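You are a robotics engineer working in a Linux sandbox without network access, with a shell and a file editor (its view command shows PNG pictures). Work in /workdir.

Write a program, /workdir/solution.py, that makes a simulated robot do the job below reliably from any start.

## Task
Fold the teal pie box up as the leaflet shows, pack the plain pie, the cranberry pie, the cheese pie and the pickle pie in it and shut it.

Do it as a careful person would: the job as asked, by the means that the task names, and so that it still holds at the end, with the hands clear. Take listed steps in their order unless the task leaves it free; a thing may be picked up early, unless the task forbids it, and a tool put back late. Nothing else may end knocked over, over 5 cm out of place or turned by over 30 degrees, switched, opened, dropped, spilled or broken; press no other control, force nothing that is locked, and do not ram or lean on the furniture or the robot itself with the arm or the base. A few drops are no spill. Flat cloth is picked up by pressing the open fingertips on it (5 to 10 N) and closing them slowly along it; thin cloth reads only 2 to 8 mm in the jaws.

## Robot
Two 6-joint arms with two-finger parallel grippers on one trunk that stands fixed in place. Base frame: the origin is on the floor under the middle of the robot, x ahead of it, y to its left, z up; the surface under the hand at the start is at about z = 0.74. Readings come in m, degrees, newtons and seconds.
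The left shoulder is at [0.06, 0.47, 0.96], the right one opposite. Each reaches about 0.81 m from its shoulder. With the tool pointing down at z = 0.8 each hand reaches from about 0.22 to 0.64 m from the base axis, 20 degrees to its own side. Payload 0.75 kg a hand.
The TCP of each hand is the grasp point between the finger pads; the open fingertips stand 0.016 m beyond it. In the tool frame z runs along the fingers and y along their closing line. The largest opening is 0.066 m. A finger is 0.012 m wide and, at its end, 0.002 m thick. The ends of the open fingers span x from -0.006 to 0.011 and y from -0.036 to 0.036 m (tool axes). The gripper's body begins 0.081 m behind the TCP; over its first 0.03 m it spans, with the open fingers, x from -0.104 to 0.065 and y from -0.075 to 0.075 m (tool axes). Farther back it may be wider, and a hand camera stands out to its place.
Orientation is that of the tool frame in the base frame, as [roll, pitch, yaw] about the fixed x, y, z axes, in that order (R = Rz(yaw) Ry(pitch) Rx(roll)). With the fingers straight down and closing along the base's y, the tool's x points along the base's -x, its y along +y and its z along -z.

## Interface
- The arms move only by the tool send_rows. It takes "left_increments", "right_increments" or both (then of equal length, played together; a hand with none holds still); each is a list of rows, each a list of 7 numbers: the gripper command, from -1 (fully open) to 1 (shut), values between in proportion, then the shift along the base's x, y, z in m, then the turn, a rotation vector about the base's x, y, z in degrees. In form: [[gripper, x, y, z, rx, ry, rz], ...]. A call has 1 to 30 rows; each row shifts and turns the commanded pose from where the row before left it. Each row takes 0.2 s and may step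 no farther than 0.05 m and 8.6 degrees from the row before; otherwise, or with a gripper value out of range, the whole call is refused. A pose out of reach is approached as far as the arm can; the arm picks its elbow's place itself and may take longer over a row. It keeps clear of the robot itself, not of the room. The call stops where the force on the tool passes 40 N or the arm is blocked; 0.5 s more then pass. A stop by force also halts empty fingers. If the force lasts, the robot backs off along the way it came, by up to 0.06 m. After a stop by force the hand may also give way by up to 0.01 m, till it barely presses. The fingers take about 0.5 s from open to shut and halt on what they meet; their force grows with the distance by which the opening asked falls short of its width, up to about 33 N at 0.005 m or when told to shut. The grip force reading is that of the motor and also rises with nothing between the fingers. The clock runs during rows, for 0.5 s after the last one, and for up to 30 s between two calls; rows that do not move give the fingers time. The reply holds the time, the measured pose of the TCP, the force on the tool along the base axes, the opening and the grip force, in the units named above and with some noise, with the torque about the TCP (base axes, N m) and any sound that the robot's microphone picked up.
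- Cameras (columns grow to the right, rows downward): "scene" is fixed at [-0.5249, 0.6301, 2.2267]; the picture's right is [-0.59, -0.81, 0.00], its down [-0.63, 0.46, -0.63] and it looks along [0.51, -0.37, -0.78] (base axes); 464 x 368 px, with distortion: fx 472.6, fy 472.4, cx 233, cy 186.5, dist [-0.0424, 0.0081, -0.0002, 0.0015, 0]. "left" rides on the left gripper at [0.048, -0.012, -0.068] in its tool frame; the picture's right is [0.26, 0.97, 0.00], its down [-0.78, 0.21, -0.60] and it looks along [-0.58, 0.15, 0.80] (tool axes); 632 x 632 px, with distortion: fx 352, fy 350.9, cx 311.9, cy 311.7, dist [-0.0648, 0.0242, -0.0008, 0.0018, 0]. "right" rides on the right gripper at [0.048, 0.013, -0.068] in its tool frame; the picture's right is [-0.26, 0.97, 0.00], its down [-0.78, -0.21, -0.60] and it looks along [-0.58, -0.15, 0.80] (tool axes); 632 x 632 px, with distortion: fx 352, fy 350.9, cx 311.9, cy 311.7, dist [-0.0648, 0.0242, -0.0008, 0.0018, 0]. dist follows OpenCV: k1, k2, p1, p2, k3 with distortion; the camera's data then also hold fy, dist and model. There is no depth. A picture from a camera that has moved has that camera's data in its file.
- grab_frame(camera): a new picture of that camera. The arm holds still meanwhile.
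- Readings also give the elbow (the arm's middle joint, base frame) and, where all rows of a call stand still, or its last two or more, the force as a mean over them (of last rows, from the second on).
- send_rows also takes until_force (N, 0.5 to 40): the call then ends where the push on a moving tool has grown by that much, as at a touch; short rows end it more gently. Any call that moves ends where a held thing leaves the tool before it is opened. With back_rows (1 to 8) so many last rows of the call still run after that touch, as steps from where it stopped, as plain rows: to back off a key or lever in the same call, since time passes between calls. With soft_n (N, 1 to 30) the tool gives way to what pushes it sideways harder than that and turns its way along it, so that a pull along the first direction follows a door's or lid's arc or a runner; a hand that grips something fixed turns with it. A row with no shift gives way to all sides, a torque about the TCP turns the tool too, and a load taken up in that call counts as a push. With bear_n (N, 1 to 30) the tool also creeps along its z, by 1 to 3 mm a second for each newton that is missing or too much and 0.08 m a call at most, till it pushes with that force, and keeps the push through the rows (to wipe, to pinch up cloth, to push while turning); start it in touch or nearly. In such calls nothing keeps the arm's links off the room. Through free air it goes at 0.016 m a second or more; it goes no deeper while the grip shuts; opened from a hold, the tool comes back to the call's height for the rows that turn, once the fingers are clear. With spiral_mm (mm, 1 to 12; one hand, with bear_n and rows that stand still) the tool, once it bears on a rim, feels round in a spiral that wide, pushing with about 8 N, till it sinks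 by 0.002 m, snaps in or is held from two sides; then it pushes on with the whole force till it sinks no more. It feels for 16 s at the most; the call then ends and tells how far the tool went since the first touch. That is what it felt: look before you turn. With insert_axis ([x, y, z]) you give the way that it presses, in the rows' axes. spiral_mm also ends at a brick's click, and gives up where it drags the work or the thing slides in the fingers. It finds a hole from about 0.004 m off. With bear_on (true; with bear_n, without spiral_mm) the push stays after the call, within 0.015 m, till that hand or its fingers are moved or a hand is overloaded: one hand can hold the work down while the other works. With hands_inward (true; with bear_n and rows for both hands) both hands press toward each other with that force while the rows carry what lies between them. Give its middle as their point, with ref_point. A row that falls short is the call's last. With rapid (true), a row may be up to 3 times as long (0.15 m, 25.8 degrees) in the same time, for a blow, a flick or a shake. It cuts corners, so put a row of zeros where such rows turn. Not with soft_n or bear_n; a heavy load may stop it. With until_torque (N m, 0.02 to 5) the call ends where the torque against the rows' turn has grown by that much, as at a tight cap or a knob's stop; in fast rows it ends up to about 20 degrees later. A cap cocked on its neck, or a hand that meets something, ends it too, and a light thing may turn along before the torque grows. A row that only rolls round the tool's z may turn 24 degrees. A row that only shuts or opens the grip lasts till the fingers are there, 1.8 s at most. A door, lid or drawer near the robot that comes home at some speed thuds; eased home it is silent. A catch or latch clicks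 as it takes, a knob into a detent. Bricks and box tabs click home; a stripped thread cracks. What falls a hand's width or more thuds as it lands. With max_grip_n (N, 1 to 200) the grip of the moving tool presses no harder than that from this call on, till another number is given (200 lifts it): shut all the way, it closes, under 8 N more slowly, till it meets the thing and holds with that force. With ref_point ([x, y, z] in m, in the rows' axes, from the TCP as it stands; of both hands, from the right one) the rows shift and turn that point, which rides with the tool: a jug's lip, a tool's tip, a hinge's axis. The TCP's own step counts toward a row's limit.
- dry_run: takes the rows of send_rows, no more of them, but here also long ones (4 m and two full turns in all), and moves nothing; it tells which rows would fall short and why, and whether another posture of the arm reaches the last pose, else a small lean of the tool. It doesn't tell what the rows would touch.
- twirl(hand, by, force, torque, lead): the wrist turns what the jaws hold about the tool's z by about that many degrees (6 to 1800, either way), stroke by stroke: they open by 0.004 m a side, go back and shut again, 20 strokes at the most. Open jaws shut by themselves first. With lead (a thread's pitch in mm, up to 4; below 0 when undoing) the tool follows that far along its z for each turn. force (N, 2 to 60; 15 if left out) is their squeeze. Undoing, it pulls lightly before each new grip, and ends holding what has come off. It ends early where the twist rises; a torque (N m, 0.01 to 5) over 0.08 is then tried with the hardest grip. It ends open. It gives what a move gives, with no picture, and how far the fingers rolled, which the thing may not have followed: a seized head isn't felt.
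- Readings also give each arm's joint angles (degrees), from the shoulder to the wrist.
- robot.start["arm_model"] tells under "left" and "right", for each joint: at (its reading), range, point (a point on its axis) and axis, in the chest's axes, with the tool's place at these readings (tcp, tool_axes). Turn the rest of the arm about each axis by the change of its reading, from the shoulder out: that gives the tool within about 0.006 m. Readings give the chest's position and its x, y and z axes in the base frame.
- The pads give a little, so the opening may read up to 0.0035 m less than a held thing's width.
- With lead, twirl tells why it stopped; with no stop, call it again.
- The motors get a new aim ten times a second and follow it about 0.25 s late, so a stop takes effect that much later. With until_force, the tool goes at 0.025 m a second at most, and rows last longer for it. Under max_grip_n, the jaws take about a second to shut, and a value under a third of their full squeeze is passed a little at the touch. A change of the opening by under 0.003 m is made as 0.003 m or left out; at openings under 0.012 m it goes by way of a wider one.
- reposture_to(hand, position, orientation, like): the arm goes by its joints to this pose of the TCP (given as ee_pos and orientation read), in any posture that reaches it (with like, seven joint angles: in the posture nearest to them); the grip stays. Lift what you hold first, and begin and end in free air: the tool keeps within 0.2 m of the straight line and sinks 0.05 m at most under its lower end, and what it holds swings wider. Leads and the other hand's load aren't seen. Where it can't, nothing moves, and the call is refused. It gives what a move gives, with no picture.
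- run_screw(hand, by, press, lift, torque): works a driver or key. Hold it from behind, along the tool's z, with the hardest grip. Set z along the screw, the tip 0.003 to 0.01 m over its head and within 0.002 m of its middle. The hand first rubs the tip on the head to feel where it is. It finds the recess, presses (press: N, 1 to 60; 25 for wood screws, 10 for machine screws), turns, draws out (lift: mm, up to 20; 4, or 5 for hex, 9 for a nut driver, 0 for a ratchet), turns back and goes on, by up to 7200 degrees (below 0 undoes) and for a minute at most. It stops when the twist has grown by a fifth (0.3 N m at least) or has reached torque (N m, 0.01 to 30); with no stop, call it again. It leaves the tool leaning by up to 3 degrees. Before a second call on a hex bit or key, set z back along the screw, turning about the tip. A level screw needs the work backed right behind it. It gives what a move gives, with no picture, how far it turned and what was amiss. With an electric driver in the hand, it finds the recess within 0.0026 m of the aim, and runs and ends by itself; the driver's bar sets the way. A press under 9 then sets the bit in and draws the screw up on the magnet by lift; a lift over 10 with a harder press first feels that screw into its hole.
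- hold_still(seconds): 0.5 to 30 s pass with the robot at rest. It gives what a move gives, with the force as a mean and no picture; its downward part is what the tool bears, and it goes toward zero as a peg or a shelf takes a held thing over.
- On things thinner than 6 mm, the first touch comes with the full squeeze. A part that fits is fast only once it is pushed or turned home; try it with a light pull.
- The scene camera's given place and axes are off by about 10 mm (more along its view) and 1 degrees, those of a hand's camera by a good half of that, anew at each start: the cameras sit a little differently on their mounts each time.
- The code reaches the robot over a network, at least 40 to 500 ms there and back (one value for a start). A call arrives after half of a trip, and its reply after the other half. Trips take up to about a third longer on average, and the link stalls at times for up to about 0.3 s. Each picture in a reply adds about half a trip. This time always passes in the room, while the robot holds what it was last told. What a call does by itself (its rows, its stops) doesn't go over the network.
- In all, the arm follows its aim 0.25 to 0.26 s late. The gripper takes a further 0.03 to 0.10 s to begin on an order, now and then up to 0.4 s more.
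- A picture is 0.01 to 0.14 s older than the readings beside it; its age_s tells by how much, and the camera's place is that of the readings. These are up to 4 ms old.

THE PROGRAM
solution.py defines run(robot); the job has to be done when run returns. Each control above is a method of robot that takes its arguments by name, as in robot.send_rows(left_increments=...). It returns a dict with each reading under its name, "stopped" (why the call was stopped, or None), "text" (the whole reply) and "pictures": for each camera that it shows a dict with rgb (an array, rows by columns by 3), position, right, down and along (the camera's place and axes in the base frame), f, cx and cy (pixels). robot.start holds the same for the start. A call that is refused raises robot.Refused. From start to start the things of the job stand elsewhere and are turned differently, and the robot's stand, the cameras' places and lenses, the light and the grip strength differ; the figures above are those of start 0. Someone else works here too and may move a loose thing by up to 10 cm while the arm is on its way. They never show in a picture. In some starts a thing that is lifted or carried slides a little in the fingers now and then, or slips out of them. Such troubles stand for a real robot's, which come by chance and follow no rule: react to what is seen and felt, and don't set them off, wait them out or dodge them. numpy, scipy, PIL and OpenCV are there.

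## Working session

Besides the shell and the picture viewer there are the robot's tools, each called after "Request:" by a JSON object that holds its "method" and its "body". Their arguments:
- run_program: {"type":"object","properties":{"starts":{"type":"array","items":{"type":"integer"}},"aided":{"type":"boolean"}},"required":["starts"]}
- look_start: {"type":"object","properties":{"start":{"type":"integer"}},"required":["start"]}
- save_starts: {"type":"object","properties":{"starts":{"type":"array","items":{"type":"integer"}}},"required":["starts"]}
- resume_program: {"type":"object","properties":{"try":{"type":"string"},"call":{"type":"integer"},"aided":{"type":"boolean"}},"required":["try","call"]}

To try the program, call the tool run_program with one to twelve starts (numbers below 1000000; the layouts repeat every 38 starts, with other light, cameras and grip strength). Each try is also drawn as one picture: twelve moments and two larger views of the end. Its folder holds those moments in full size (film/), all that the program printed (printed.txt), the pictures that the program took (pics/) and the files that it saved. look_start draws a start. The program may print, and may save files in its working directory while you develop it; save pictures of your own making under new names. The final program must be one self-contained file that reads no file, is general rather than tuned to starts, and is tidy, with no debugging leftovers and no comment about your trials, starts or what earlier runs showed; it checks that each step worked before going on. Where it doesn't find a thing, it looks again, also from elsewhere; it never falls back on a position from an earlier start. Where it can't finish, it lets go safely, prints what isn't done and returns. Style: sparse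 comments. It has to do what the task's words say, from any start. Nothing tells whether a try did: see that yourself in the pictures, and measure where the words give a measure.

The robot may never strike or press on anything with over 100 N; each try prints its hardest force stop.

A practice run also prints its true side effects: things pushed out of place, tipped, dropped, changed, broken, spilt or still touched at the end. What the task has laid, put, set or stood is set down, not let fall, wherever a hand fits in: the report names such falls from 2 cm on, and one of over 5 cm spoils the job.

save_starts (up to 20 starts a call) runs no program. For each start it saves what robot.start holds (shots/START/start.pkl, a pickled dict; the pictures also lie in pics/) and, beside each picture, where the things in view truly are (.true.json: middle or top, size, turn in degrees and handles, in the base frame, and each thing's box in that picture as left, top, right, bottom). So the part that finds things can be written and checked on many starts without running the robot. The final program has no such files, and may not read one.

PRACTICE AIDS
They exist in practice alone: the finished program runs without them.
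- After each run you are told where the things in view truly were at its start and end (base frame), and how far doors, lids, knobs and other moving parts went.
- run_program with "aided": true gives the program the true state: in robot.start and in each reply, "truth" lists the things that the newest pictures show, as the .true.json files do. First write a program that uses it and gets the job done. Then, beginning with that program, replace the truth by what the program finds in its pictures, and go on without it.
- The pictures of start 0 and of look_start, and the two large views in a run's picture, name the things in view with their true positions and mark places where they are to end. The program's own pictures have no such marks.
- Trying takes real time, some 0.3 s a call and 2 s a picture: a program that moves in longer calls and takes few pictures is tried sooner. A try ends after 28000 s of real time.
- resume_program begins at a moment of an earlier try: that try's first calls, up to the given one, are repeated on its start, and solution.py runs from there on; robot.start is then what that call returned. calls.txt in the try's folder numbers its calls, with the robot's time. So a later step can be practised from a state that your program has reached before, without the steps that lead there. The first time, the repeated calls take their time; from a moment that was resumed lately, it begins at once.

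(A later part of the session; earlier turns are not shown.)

View /workdir/view/m.png

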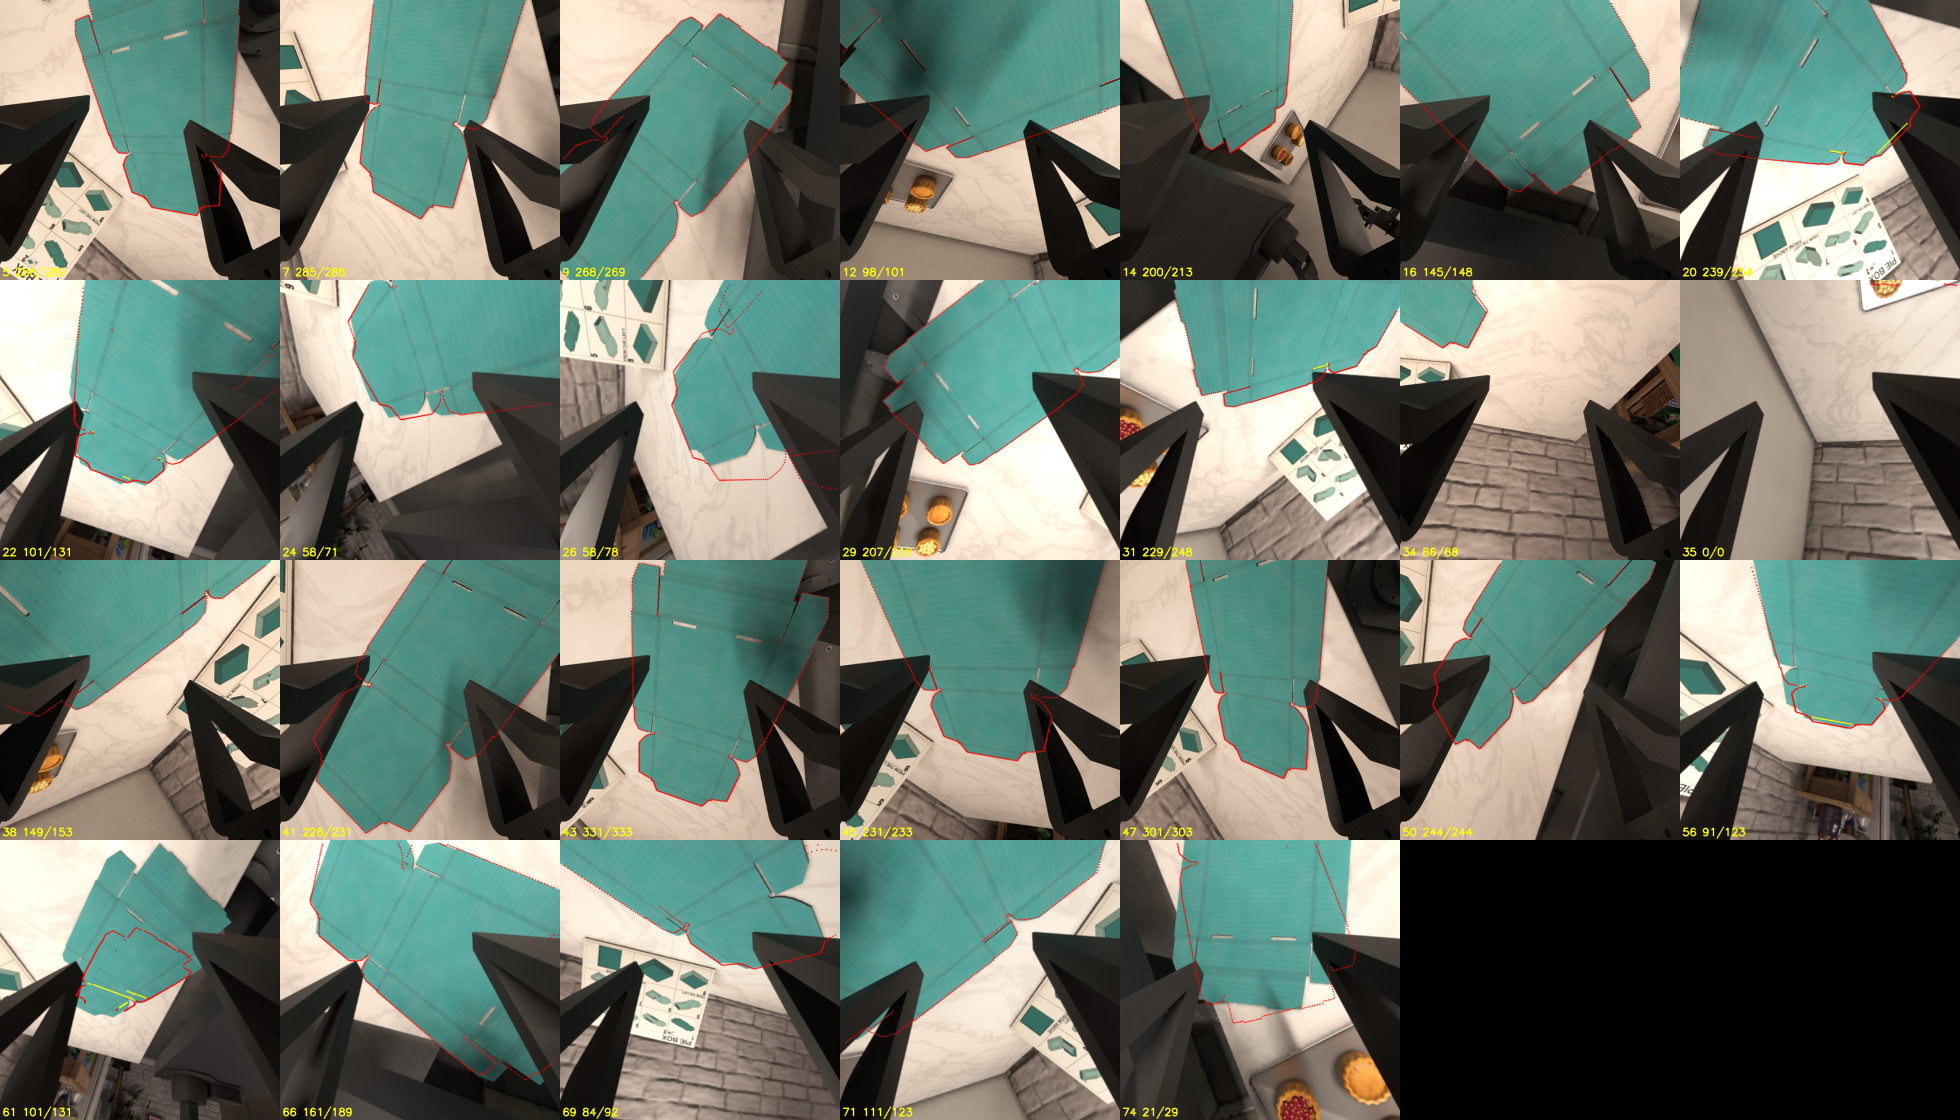

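```bash
cd /workdir && cat src/36_things.py src/38_room.py src/40_rig.py
```

```text
# ---------------------------------------------------------------- finding the leaflet and the pies

LEAFLET_LEAN = 29.5
# The teal drawings on the leaflet: across, up, half width, half height.
DRAWINGS = np.array([(154, 224, 43, 18), (54, 234, 40, 16), (-46, 234, 40, 16), (-149, 234, 43, 16), (153, 148, 41, 19), (54, 147, 42, 16),
                     (-43, 143, 25, 26), (-141, 142, 25, 30), (154, 58, 42, 27), (28, 58, 53, 34), (-123, 54, 40, 38)], float)
PIE_RADIUS, PIE_HEIGHT, PIE_TOP = 25.5, 32.0, TABLE + 35
PIES = ("plain", "cranberry", "cheese", "pickle")
TOPPINGS = np.array([(0.3, -0.45, 0.2), (0.85, 0.0, -0.5), (0.12, -0.45, 0.25), (0.3, -0.22, -0.65)])  # log r/g, log b/g, log brightness


def ring(count):
    angles = np.arange(count) * 360 / count
    return np.stack([cos(angles), sin(angles), 0 * angles], 1)


def shown(view, P):
    """Pixels of points, and whether the picture shows them."""
    u = view.project(P)
    seen = view.inside(u) & ((P - view.T[:3, 3]) @ view.T[:3, 2] > 30)
    return u, seen & (pick(view.hidden, u) == 0)


def pick(image, u):
    return image[np.clip(u[..., 1] + 0.5, 0, image.shape[0] - 1).astype(int), np.clip(u[..., 0] + 0.5, 0, image.shape[1] - 1).astype(int)]


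def spread(places, points):
    """The points of a thing on the table for each of its places (x, y, yaw)."""
    c, s = cos(places[:, 2:]), sin(places[:, 2:])
    x, y, z = points.T
    return np.stack([places[:, :1] + c * x - s * y, places[:, 1:2] + s * x + c * y, TABLE + z + 0 * c], -1)


def find_leaflet(views):
    """The pose of the middle of the leaflet's foot; None if it is not made out."""
    flat = np.array([np.c_[np.zeros(8), d[:2] + k * ring(8)[:, :2] * d[2:]] for d in DRAWINGS for k in (0.55, 1.3)])
    points = flat.reshape(-1, 3) @ rot(Y * LEAFLET_LEAN).T

    def scores(places):
        total = 0
        for view in views:
            u, seen = shown(view, spread(places, points))
            ink = (pick(view.teal, u) / 0.18).clip(0, 1)
            ink, paper = (np.where(seen, a, 0).reshape(len(places), -1, 2, 8).mean(-1) for a in (ink, (1 - ink) * (pick(view.grey, u) > 70)))
            total = total + (ink[..., 0] * paper[..., 1]).sum(1)
        return total

    places = lattice(np.arange(430, 850, 14.0), np.arange(-200, 480, 14.0), np.arange(-28, 29, 7.0))
    best = places[np.concatenate([scores(part) for part in np.array_split(places, 12)]).argmax()]
    for step in (4, 1.5):
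        places = best + lattice(*[np.arange(-3, 4)] * 3) * [step, step, step / 3]
        best, score = places[scores(places).argmax()], scores(places).max()
    return pose((*best[:2], TABLE), rot(Z * best[2])) if score > 3.5 else None


def leaflet_blocks(T):
    return [block(T @ pose(R=rot(Y * LEAFLET_LEAN)), (-3, -214, 0), (60, 214, 312)), block(T, (60, -214, 0), (200, 214, 100))]


def tray_block(tops):
    """The tray under the pies, which stand on it in a square."""
    middle = vec(*tops.mean(0)[:2], TABLE)
    corners = (tops - middle)[:, :2] @ [1, 1j]
    if np.ptp(np.abs(corners)) > 12:
        return block(pose(middle), (-140, -140, 0), (140, 140, 5))
    return block(pose(middle, rot(Z * (np.angle((corners ** 4).sum(), deg=True) / 4 + 45))), (-97, -97, 0), (97, 97, 5))


def warmth(view):
    return (view.colour[..., 0] - view.colour[..., 2]) / (view.grey + 15)


PIE_RIMS = np.vstack([ring(40) * (PIE_RADIUS - 1.2), ring(40) * (PIE_RADIUS - 3) - Z * (PIE_HEIGHT - 3)])


def pie_outline(view, p):
    """Points on the edge of a pie as the camera sees it, with their pixels and outward normals."""
    P = p + PIE_RIMS
    u = view.project(P)
    order = cv2.convexHull(u.astype(np.float32), returnPoints=False).ravel()
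    P, u = P[order], u[order]
    n = unit(np.roll(u, -1, 0) - np.roll(u, 1, 0))[:, ::-1] * [1, -1]
    return P, u, n * np.sign(((u - u.mean(0)) * n).sum(1))[:, None]


def fit_pie(view, p, level_sd=0.1):
    """The middle of a pie's top from its outline, and the share of the outline that was found."""
    warm, level = cv2.GaussianBlur(warmth(view), (0, 0), 1).clip(0, 0.5), p[2]
    prior = np.diag([0.1, 0.1, 30 / level_sd ** 2])
    for reach in (9, 5, 3):
        P, u, n = pie_outline(view, p)
        J = np.stack([((view.project(P + e) - u) * n).sum(1) for e in (X, Y, Z)], 1)
        scale = np.linalg.norm(J[:, :2], axis=1).mean()
        k = np.linspace(-reach, reach, 31) * scale
        S = u[:, None] + n[:, None] * k[:, None]
        drop = sample(warm, S - n[:, None] * 2) - sample(warm, S + n[:, None] * 2)
        drop *= view.inside(S, 6) & (pick(view.hidden, S) == 0)
        offset, found, step = k[drop.argmax(1)], drop.max(1) > 0.12, np.zeros(3)
        for _ in range(4):
            w = found / (1 + ((offset - J @ step) / (0.4 * reach * scale)) ** 2)
            step = np.linalg.solve(J.T @ (J * w[:, None]) + prior, J.T @ (w * offset) - prior @ Z * (p[2] - level))
        p = p + step
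    return p, (found & (np.abs(offset - J @ step) < 2.2 * scale)).mean()


def topping(view, p):
    """How unlike each of the four kinds a pie's top is."""
    top, rim = (sample3(view.colour, view.project(p - Z * 2 + np.vstack([ring(24) * r for r in radii]))) for radii in ((4, 8, 12), (21.5,)))
    r, g, b = top.mean(0) + 3
    return np.linalg.norm(vec(np.log(r / g), np.log(b / g), np.log(top.mean() / np.median(rim.mean(1)))) - TOPPINGS, axis=1) ** 2


def sample3(image, u):
    return np.stack([sample(image[..., i], u) for i in range(3)], -1)


def find_pies(view, around, reach=230.0, level=PIE_TOP):
    """The pies that a picture shows near a point, each as the middle of its top and its unlikeness to each kind."""
    axis = np.arange(-reach, reach + 1, 3.0)
    grid = lattice(around[0] + axis, around[1] + axis, [level]).reshape(len(axis), -1, 3)
    u, seen = shown(view, grid)
    warm = np.where(seen, (pick(warmth(view), u) > 0.3) - 0.5, 0).astype(np.float32)
    r = np.hypot(*np.meshgrid(*[np.arange(-14, 15) * 3.0] * 2))
    rim, outside = (r > 10) & (r < 24), (r > 29) & (r < 40)
    score = cv2.filter2D(warm, -1, (rim / rim.sum() - 0.6 * outside / outside.sum()).astype(np.float32))
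    pies = []
    while score.max() > 0.42 and len(pies) < 6:
        guess = grid[np.unravel_index(score.argmax(), score.shape)]
        score[np.linalg.norm(grid - guess, axis=-1) < 42] = 0
        p, share = fit_pie(view, guess)
        if share > 0.4:
            pies.append((p, topping(view, p)))
    return pies
# ---------------------------------------------------------------- keeping clear

def chains(hand, Q):
    """The frames of the joints and of the TCP for many sets of joint angles at once."""
    Q = np.atleast_2d(Q)
    T, frames = np.tile(pose(SHOULDER[hand]), (len(Q), 1, 1)), []
    for j, (link, axis) in enumerate(zip(LINKS, JOINT_AXES)):
        a, b = (0, 1) if axis[2] else (2, 0)
        step = np.tile(pose(link), (len(Q), 1, 1))
        step[:, a, a] = step[:, b, b] = cos(Q[:, j])
        step[:, b, a], step[:, a, b] = sin(Q[:, j]), -sin(Q[:, j])
        T = T @ step
        frames.append(T)
    return np.stack(frames + [T @ pose(Z * FLANGE_TO_TCP)], 1)


def inverses(hand, T):
    """Joint angles for many TCP poses at once."""
    w = T[..., :3, 3] - WRIST_TO_TCP * T[..., :3, 2] - SHOULDER[hand]
    bend = np.degrees(np.arccos(np.clip(((w * w).sum(-1) - UPPER_ARM ** 2 - FOREARM ** 2) / (2 * UPPER_ARM * FOREARM), -1, 1)))
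    q1, q3 = atan(w[..., 1], w[..., 0]), bend + atan(59.55, 300)
    q2 = atan(np.hypot(w[..., 0], w[..., 1]), w[..., 2]) - atan(FOREARM * sin(bend), UPPER_ARM + FOREARM * cos(bend)) - atan(59.55, 300)
    forearm = Rotation.from_euler("ZY", np.stack([q1, q2 + q3], -1).reshape(-1, 2), degrees=True).as_matrix()
    W = forearm.reshape(*q1.shape, 3, 3).swapaxes(-1, -2) @ T[..., :3, :3]
    return np.stack([q1, q2, q3, atan(W[..., 1, 2], W[..., 0, 2]), atan(np.hypot(W[..., 0, 2], W[..., 1, 2]), W[..., 2, 2]),
                     atan(W[..., 2, 1], -W[..., 2, 0])], -1)


def poses(p, R):
    T = np.zeros((*np.broadcast_shapes(p.shape[:-1], R.shape[:-2]), 4, 4))
    T[..., :3, :3], T[..., :3, 3], T[..., 3, 3] = R, p, 1
    return T


def ease(Q):
    """Degrees left before a joint limit, the stretched elbow or the straight wrist."""
    return np.minimum(Q - vec(-175, -104, 24, -150, 15, -170), vec(175, 70, 178, 150, 126, 170) - Q).min(-1)


def finger_hull(depths):
    return np.array([(x, y, TIP_Z - d) for d in depths for x in (-1.7 - 0.362 * d, 7.9 + 0.206 * d)
                     for y in (0, TIP_THICK + 0.425 * min(d, 63))])


HULL, FINE_HULL = finger_hull((0, 5, 11, 17, 24, 32, 41, 51, 63, 78)), finger_hull(np.arange(0, 60, 0.7))


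def finger_points(opening, fingers=(-1, 1), hull=HULL):
    """Points on the fingers' edges, in the tool frame."""
    return np.vstack([(hull + Y * opening / 2) * [1, s, 1] for s in fingers])


# frame, centre and radius of the balls that stand for the arm
BALLS = [(1, (0, 0, z), 42) for z in (0, 75, 150, 225, 300)] + [(2, (0, 0, z), 38) for z in (0, 55, 110, 165, 220, 260, 300)] + [
    (6, (0, 0, -165), 36), (6, (0, 0, -128), 38), (6, (-80, 0, -108), 26), (6, (-48, 0, -122), 24), (6, (44, 0, -98), 23),
    (6, (48, 0, -74), 12), (6, (-100, 0, -120), 17)] + [(6, (0, y, -101), 21) for y in (-57, -29, 0, 29, 57)] + [
    (6, (x, y, -86), 5) for x in (-14, 14) for y in (-73, 73)] + [
    (6, (x, y, -88), 5) for x in (-99, -65, 62) for y in (-18, 18)]
BALL_FRAME, BALL_CENTRE, BALL_RADIUS = (np.array(c) for c in zip(*BALLS))
ON_HAND, BULKY = BALL_FRAME == 6, np.flatnonzero(BALL_RADIUS > 20)[9:]
COARSE = np.r_[3:len(BALLS), len(BALLS) + np.flatnonzero(np.tile(np.isin(TIP_Z - HULL[:, 2], (0, 24, 51, 78)), 2))]


def body(hand, Q, opening):
    """Centres and radii of the balls and finger points for each set of true joint angles."""
    tips = finger_points(opening)
    F = chains(hand, Q)[:, np.r_[BALL_FRAME, [6] * len(tips)]]
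    return np.einsum("nkij,kj->nki", F[..., :3, :3], np.vstack([BALL_CENTRE, tips])) + F[..., :3, 3], \
        np.r_[BALL_RADIUS, np.zeros(len(tips))]


def block(T, low, high):
    """An obstacle: a box between two corners in the frame T."""
    low, high = vec(*low), vec(*high)
    return inv(T @ pose((low + high) / 2)), (high - low) / 2


def panel_blocks(carton, skip=()):
    return [block(T, (*outline.min(0), -CARD / 2), (*outline.max(0), CARD / 2))
            for (name, T), outline in zip(carton.frames().items(), OUTLINES) if name not in skip and name[:3] != "tab"] + \
        [pie_block(carton.at(*top)) for top in carton.cargo]


def pie_block(top):
    """An upright cylinder."""
    return pose(Z * PIE_HEIGHT / 2 - top), vec(PIE_RADIUS, PIE_HEIGHT / 2)


def gap_to_blocks(P, radius, blocks):
    gap = np.full(P.shape[:-1], np.inf)
    for T, half in blocks:
        p = np.abs(apply(T, P))
        d = (p if len(half) == 3 else np.stack([np.hypot(p[..., 0], p[..., 1]), p[..., 2]], -1)) - half
        gap = np.minimum(gap, np.linalg.norm(np.maximum(d, 0), axis=-1) + np.minimum(d.max(-1), 0))
    return gap - radius


def gap_between(P, radius, others, other_radius):
    d2 = (P * P).sum(-1)[..., None] + (others * others).sum(-1) - 2 * P @ others.T
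    return (np.sqrt(np.maximum(d2, 0)) - other_radius).min(-1) - radius


PLATFORM = block(np.eye(4), (-400, -700, 0), (177, 700, 840))
TRUNK = block(np.eye(4), (-400, -90, 0), (5, 90, 840))


def gap_to_self(hand, Q, opening):
    """For each set of joint commands, the gap to the platform and the arm's own base, into which the robot will not go."""
    P, radius = body(hand, Q, opening)
    base = np.linalg.norm(P[:, 12:] - SHOULDER[hand], axis=-1) - radius[12:] - 105
    return np.minimum(gap_to_blocks(P[:, 2:], radius[2:], [PLATFORM]).min(1), base.min(1))
# ---------------------------------------------------------------- the arms

FRICTION, LOAD_FRICTION = vec(0.15, 0.21, 0.26, 0.2, 0.17, 0.18), vec(0, 0.08, 0.065, 0, 0, 0)
SAG = vec(0, 0.146, 0.143, 0.6, 0.4, 0)
STIFFNESS = vec(1.05, 6.0, 4.5, 0.8, 1.4, 0.4)  # N m a degree
MOST_STRAIN = 6.4
NO_FORCE, FULL_FORCE = np.zeros(3), 200.0
ROUND = np.array([(cos(a), sin(a), 0) for a in range(0, 360, 30)])
MASSES = ((1, vec(20, 0, 200), 0.8), (2, vec(0, 0, 120), 0.4), (3, vec(0, 0, 60), 0.4), (4, vec(0, 0, 50), 0.2),
          (5, vec(-10, 0, -10), 0.6))
ARM_SD = np.r_[1.0, 1.0, 1.0, 2.5, 2.5, 2.5, 0.12, 0.2, 0.4, 0.4]


def gravity_torque(hand, q):
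    """What the arm's weight puts on joints 2 to 5, in N m."""
    frames = chain(hand, q)
    torque = np.zeros(6)
    for link, centre, mass in MASSES:
        p = apply(frames[link], centre)
        for j in range(1, link + 1):
            r, axis = p - frames[j][:3, 3], frames[j][:3, :3] @ JOINT_AXES[j]
            torque[j] += mass * 9.81e-3 * (r[0] * axis[1] - r[1] * axis[0])
    return torque[1:5]


def lead(hand, q, lean, strain=0.0):
    """How far the command has to be ahead of the joints, given the way (-1 to 1) each one last moved and their strain."""
    load = np.r_[0, gravity_torque(hand, q), 0]
    return lean * (FRICTION + LOAD_FRICTION * np.abs(load - strain * STIFFNESS)) - SAG * load + strain


def joint_error(errors, torque):
    return errors[:6] + np.r_[0, errors[6:] * torque, 0]


def strain_of(hand, q, point, push):
    """How far the joints yield when a point of the tool gives a push, or as much of it as the first joint can bear."""
    lever = forward(hand, q)[:3, :3] @ point
    strain = jacobian(hand, q).T @ np.r_[push, np.cross(lever, push)] / 1000 / STIFFNESS
    return strain / max(abs(strain[0]) / MOST_STRAIN, 1)


def fingertip(opening, finger=0):
    """The end of a finger's pad (finger 1 or -1) or the point midway between the two (0), in the tool frame."""
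    return vec(TIP_X, finger * opening / 2, TIP_Z)


class Arm:
    """One arm: its readings, its command and what is known of its errors. Poses are true ones unless called read."""

    def __init__(self, hand, reply):
        self.hand = hand
        self.errors, self.mount, self.finger, self.braced = np.zeros(10), NOMINAL_MOUNT[hand], 0, False
        self.update(reply)
        self.aimed, self.lean, self.strain, self.grip, self.push = self.joints, np.zeros(6), np.zeros(6), MAX_OPEN, NO_FORCE
        self.command = self.joints + 0.75 * lead(hand, self.joints, 0)

    def update(self, reply):
        h = self.hand
        self.read = pose(np.asarray(reply[h + "_ee_pos"]) * 1000,
                         Rotation.from_euler("xyz", reply[h + "_orientation"], degrees=True).as_matrix())
        self.joints = inverse(h, self.read, np.delete(reply[h + "_joint angles"], 2) * JOINT_SIGN[h])
        self.opening = reply[h + "_grip_width"] * 1000
        self.force = np.asarray(reply[h + "_force"], float)

    def error_at(self, q):
        return joint_error(self.errors, gravity_torque(self.hand, q))

    def pose_at(self, q):
        return forward(self.hand, q + self.error_at(q))

    def joints_for(self, T, near=None):
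        q = inverse(self.hand, T, near)
        return q - self.error_at(q)

    @property
    def T(self):
        return self.pose_at(self.joints)

    @property
    def goal(self):
        return self.pose_at(self.aimed)

    def tip(self, finger=0):
        return apply(self.T, fingertip(self.opening, finger))

    @property
    def lag(self):
        """How far the working fingertip is short of where it was sent."""
        return apply(self.goal - self.T, fingertip(self.grip, self.finger))

    def cover(self, view, own):
        """Marks what this arm hides in a picture."""
        for finger in (-1, 1):
            view.hide(apply(self.T, finger_points(self.opening, (finger,))), 5 if own else 9)
        if not own:
            centres, radii = body(self.hand, self.joints + self.error_at(self.joints), self.opening)
            for centre, radius in zip(centres[0, :len(BALLS)], radii):
                view.hide(centre + (radius + 4) * ROUND @ view.T[:3, :3].T, 3)

    def give(self, way):
        """How many mm the fingertip yields in a direction for each newton along it."""
        strain = strain_of(self.hand, self.joints, fingertip(self.grip, self.finger), way)
        return 1000 * np.radians(strain @ (strain * STIFFNESS))

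    def row(self, q, grip, push):
        """The next row towards joint angles q, leading each joint by its friction, its sag and the push it is to give."""
        strain = strain_of(self.hand, q, fingertip(grip, self.finger), push)
        A = forward(self.hand, self.command)
        self.braced = self.braced and q is self.aimed
        if self.braced:
            self.command = self.command + strain - self.strain
        else:
            self.lean = np.clip(self.lean + (q - self.aimed + 0.25 * (strain - self.strain)) / 0.06, -1, 1)
            self.command = q + lead(self.hand, q, self.lean, strain)
        self.aimed, self.grip, self.push, self.strain = q, grip, push, strain
        B = forward(self.hand, self.command)
        return [float(v) for v in (np.clip(1 - 2 * grip / MAX_OPEN, -1, 1), *(B[:3, 3] - A[:3, 3]) / 1000,
                                   *rotvec(B[:3, :3] @ A[:3, :3].T))]

    def brace(self, reading):
        """While the tool stands on something: from the next row on it bears down with a given force reading."""
        self.braced = True
        self.strain = self.strain - strain_of(self.hand, self.aimed, fingertip(self.grip), Z * np.clip(self.force[2] - reading, -9, 9))

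    def commands(self, Q, pushes, finger=0):
        """What the joints will be told for true joint angles at which the tool gives pushes."""
        point, bias = fingertip(40, finger), lead(self.hand, Q[len(Q) // 2], 0) - self.error_at(Q[len(Q) // 2])
        slack = 1 + LOAD_FRICTION * STIFFNESS
        return np.array([q + bias + (slack * strain_of(self.hand, q, point, push) if push.any() else 0) for q, push in zip(Q, pushes)])

    def recount(self):
        """In free air: takes what is believed of the command from where the joints came to rest."""
        self.aimed, self.strain, self.braced = self.joints, np.zeros(6), False
        self.command = self.joints + lead(self.hand, self.joints, self.lean)


class Rig:
    """Both arms and the cameras."""

    def __init__(self, robot):
        self.robot = robot
        self.arms = {h: Arm(h, robot.start) for h in HANDS}
        self.heard, self.last_views = "", {}

    def __getitem__(self, hand):
        return self.arms[hand]

    def take(self, reply):
        for arm in self.arms.values():
            arm.update(reply)
        self.heard += " ".join(line for line in reply["text"].splitlines() if "sound" in line or "heard" in line)
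        if reply["stopped"]:
            for arm in self.arms.values():
                arm.lean, arm.push = np.zeros(6), NO_FORCE
                arm.recount()
        return reply["stopped"]

    def play(self, tracks, carrying=False, **options):
        """Plays lists of (joint angles, opening, push), one item a row, on one or both arms."""
        for hand, arm in self.arms.items():
            if hand not in tracks and arm.lean.any() and not arm.push.any():
                arm.lean = np.zeros(6)
                tracks = tracks | {hand: [(arm.aimed, arm.grip, NO_FORCE)]}
        count = max(map(len, tracks.values()))
        tracks = {h: t + t[-1:] * (count - len(t)) for h, t in tracks.items()}
        done = 0
        while done < count:
            rows, items, commands = {h + "_increments": [] for h in tracks}, [], {}
            while done < count and len(items) < 28:
                commands[done] = [arm.command for arm in self.arms.values()]
                steps = [vec(*self[h].row(*t[done])) for h, t in tracks.items()]
                parts = min(int(max(max(np.linalg.norm(r[1:4]) / 0.04, np.linalg.norm(r[4:]) / 8) for r in steps)) + 1, 3)
                for listed, r in zip(rows.values(), steps):
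                    listed += [np.r_[r[0], r[1:] / parts].tolist()] * parts
                items, done = items + [done] * parts, done + 1
            reply = self.robot.send_rows(**rows, **options)
            stopped, short = self.take(reply), re.search(r"out of reach.*?row (\d+).*", reply["text"])
            if short and not stopped:
                for arm, command in zip(self.arms.values(), commands[items[int(short[1]) - 1]]):
                    arm.aimed, arm.push, arm.strain, arm.command = arm.joints, NO_FORCE, np.zeros(6), command
                raise Astray(short[0])
            if stopped and (carrying or "left the tool" not in stopped):
                raise Astray(stopped)
            row = re.search(r"row (\d+)", stopped or "")
            if row:
                done = items[min(max(int(row[1]) - 1, 1), len(items) - 1)] + (len(set(items)) == 1)

    def track(self, hand, stops, grip=None, step=6.0, turn=3.0, start=None):
        """Rows along straight lines through the stops, each a pose or a pose and a push (N)."""
        arm = self[hand]
        grip = arm.grip if grip is None else grip
        q, _, F = start or (arm.aimed, grip, arm.push)
        A, track = arm.pose_at(q) @ pose(Z * TIP_Z), []
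        for stop in stops:
            B, G = stop if isinstance(stop, tuple) else (stop, NO_FORCE)
            B = B @ pose(Z * TIP_Z)
            count = int(np.ceil(max(np.linalg.norm((B - A)[:3, 3]) / step, np.linalg.norm(rotvec(B @ inv(A))) / turn,
                                    np.linalg.norm(G - F) / 5, 1e-3)))
            for t in np.arange(1, count + 1) / count:
                q = arm.joints_for(blend(A, B, t) @ pose(-Z * TIP_Z), q)
                track.append((q, grip, F + (G - F) * t))
            A, F = B, G
        return track

    def swing(self, hand, stations, grip=None, step=4.0):
        """Rows along straight lines in joint space."""
        arm = self[hand]
        grip = arm.grip if grip is None else grip
        a, track = arm.aimed, []
        for b in stations:
            far = np.linalg.norm(forward(hand, b)[:3, 3] - forward(hand, a)[:3, 3])
            turn = np.linalg.norm(rotvec(forward(hand, b) @ inv(forward(hand, a))))
            count = int(np.ceil(max(np.abs((b - a) * [1.3, 1.3, 1, 0.7, 0.8, 0.7]).max(), far / 7, turn * 0.7, 1e-3) / step))
            track += [(a + (b - a) * k / count, grip, NO_FORCE) for k in range(1, count + 1)]
            a = b
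        before = track[-2][0] if len(track) > 1 else arm.aimed
        return track[:-1] + [(before + (a - before) * t, grip, NO_FORCE) for t in (0.6, 0.9, 1)]

    def move(self, hand, poses, grip=None, step=6.0, turn=3.0, **options):
        self.play({hand: self.track(hand, poses, grip, step, turn)}, **options)

    def grip(self, hand, opening, rows=2, **options):
        self.play({hand: [(self[hand].aimed, opening, self[hand].push)] * rows}, **options)

    def look(self, camera):
        view = View(self.robot.grab_frame(camera=camera)["pictures"][camera])
        if camera in HANDS:
            view.T = self[camera].T @ self[camera].mount
        for arm in self.arms.values():
            arm.cover(view, arm.hand == camera)
        self.last_views[camera] = view
        return view


def solve_arms(sightings, mounts, carton):
    """Joint errors, camera mounts and the blank's place that best explain the sightings (hand, joints, pose, covariance)."""
    floor = np.diag(vec(0.4, 0.4, 0.4, 0.07, 0.07, 0.07) ** 2)
    torques = [gravity_torque(h, q) for h, q, _, _ in sightings]
    roots = [np.linalg.cholesky(np.linalg.inv(cov + floor)).T for _, _, _, cov in sightings]

    def parts(x):
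        arms = {h: (x[16 * i:16 * i + 10], x[16 * i + 10:16 * i + 16]) for i, h in enumerate(HANDS)}
        return arms, pose(carton.T[:3, 3] + [x[32], x[33], 0], rot(Z * x[34]) @ carton.T[:3, :3])

    def misses(x):
        arms, B = parts(x)
        out = []
        for (h, q, relative, _), torque, root in zip(sightings, torques, roots):
            seen, told = B @ relative, forward(h, q + joint_error(arms[h][0], torque)) @ mounted(h, arms[h][1])
            out.append(root @ np.r_[seen[:3, 3] - told[:3, 3], rotvec(seen[:3, :3] @ told[:3, :3].T)])
        priors = [np.r_[arms[h][0] / ARM_SD, np.linalg.cholesky(mounts[h][1]).T @ (arms[h][1] - mounts[h][0])] for h in HANDS]
        return np.concatenate(out + priors + [x[32:] / 100])

    x = np.r_[np.zeros(10), mounts["left"][0], np.zeros(10), mounts["right"][0], 0, 0, 0]
    n = 6 * len(sightings)
    for attempt in range(6):
        r = misses(x)
        J = np.stack([(misses(x + 1e-3 * e) - r) / 1e-3 for e in np.eye(len(x))], 1)
        w = np.ones(len(r))
        if attempt > 1:
            w[:n] = np.repeat(1 / (1 + (r[:n].reshape(-1, 6) ** 2).sum(1) / 30), 6)
        x -= np.linalg.solve(J.T @ (J * w[:, None]), J.T @ (w * r))
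    arms, B = parts(x)
    return arms, Carton(B[0, 3], B[1, 3], atan(B[1, 0], B[0, 0])), np.linalg.norm(misses(x)[:n].reshape(-1, 6), axis=1)
```

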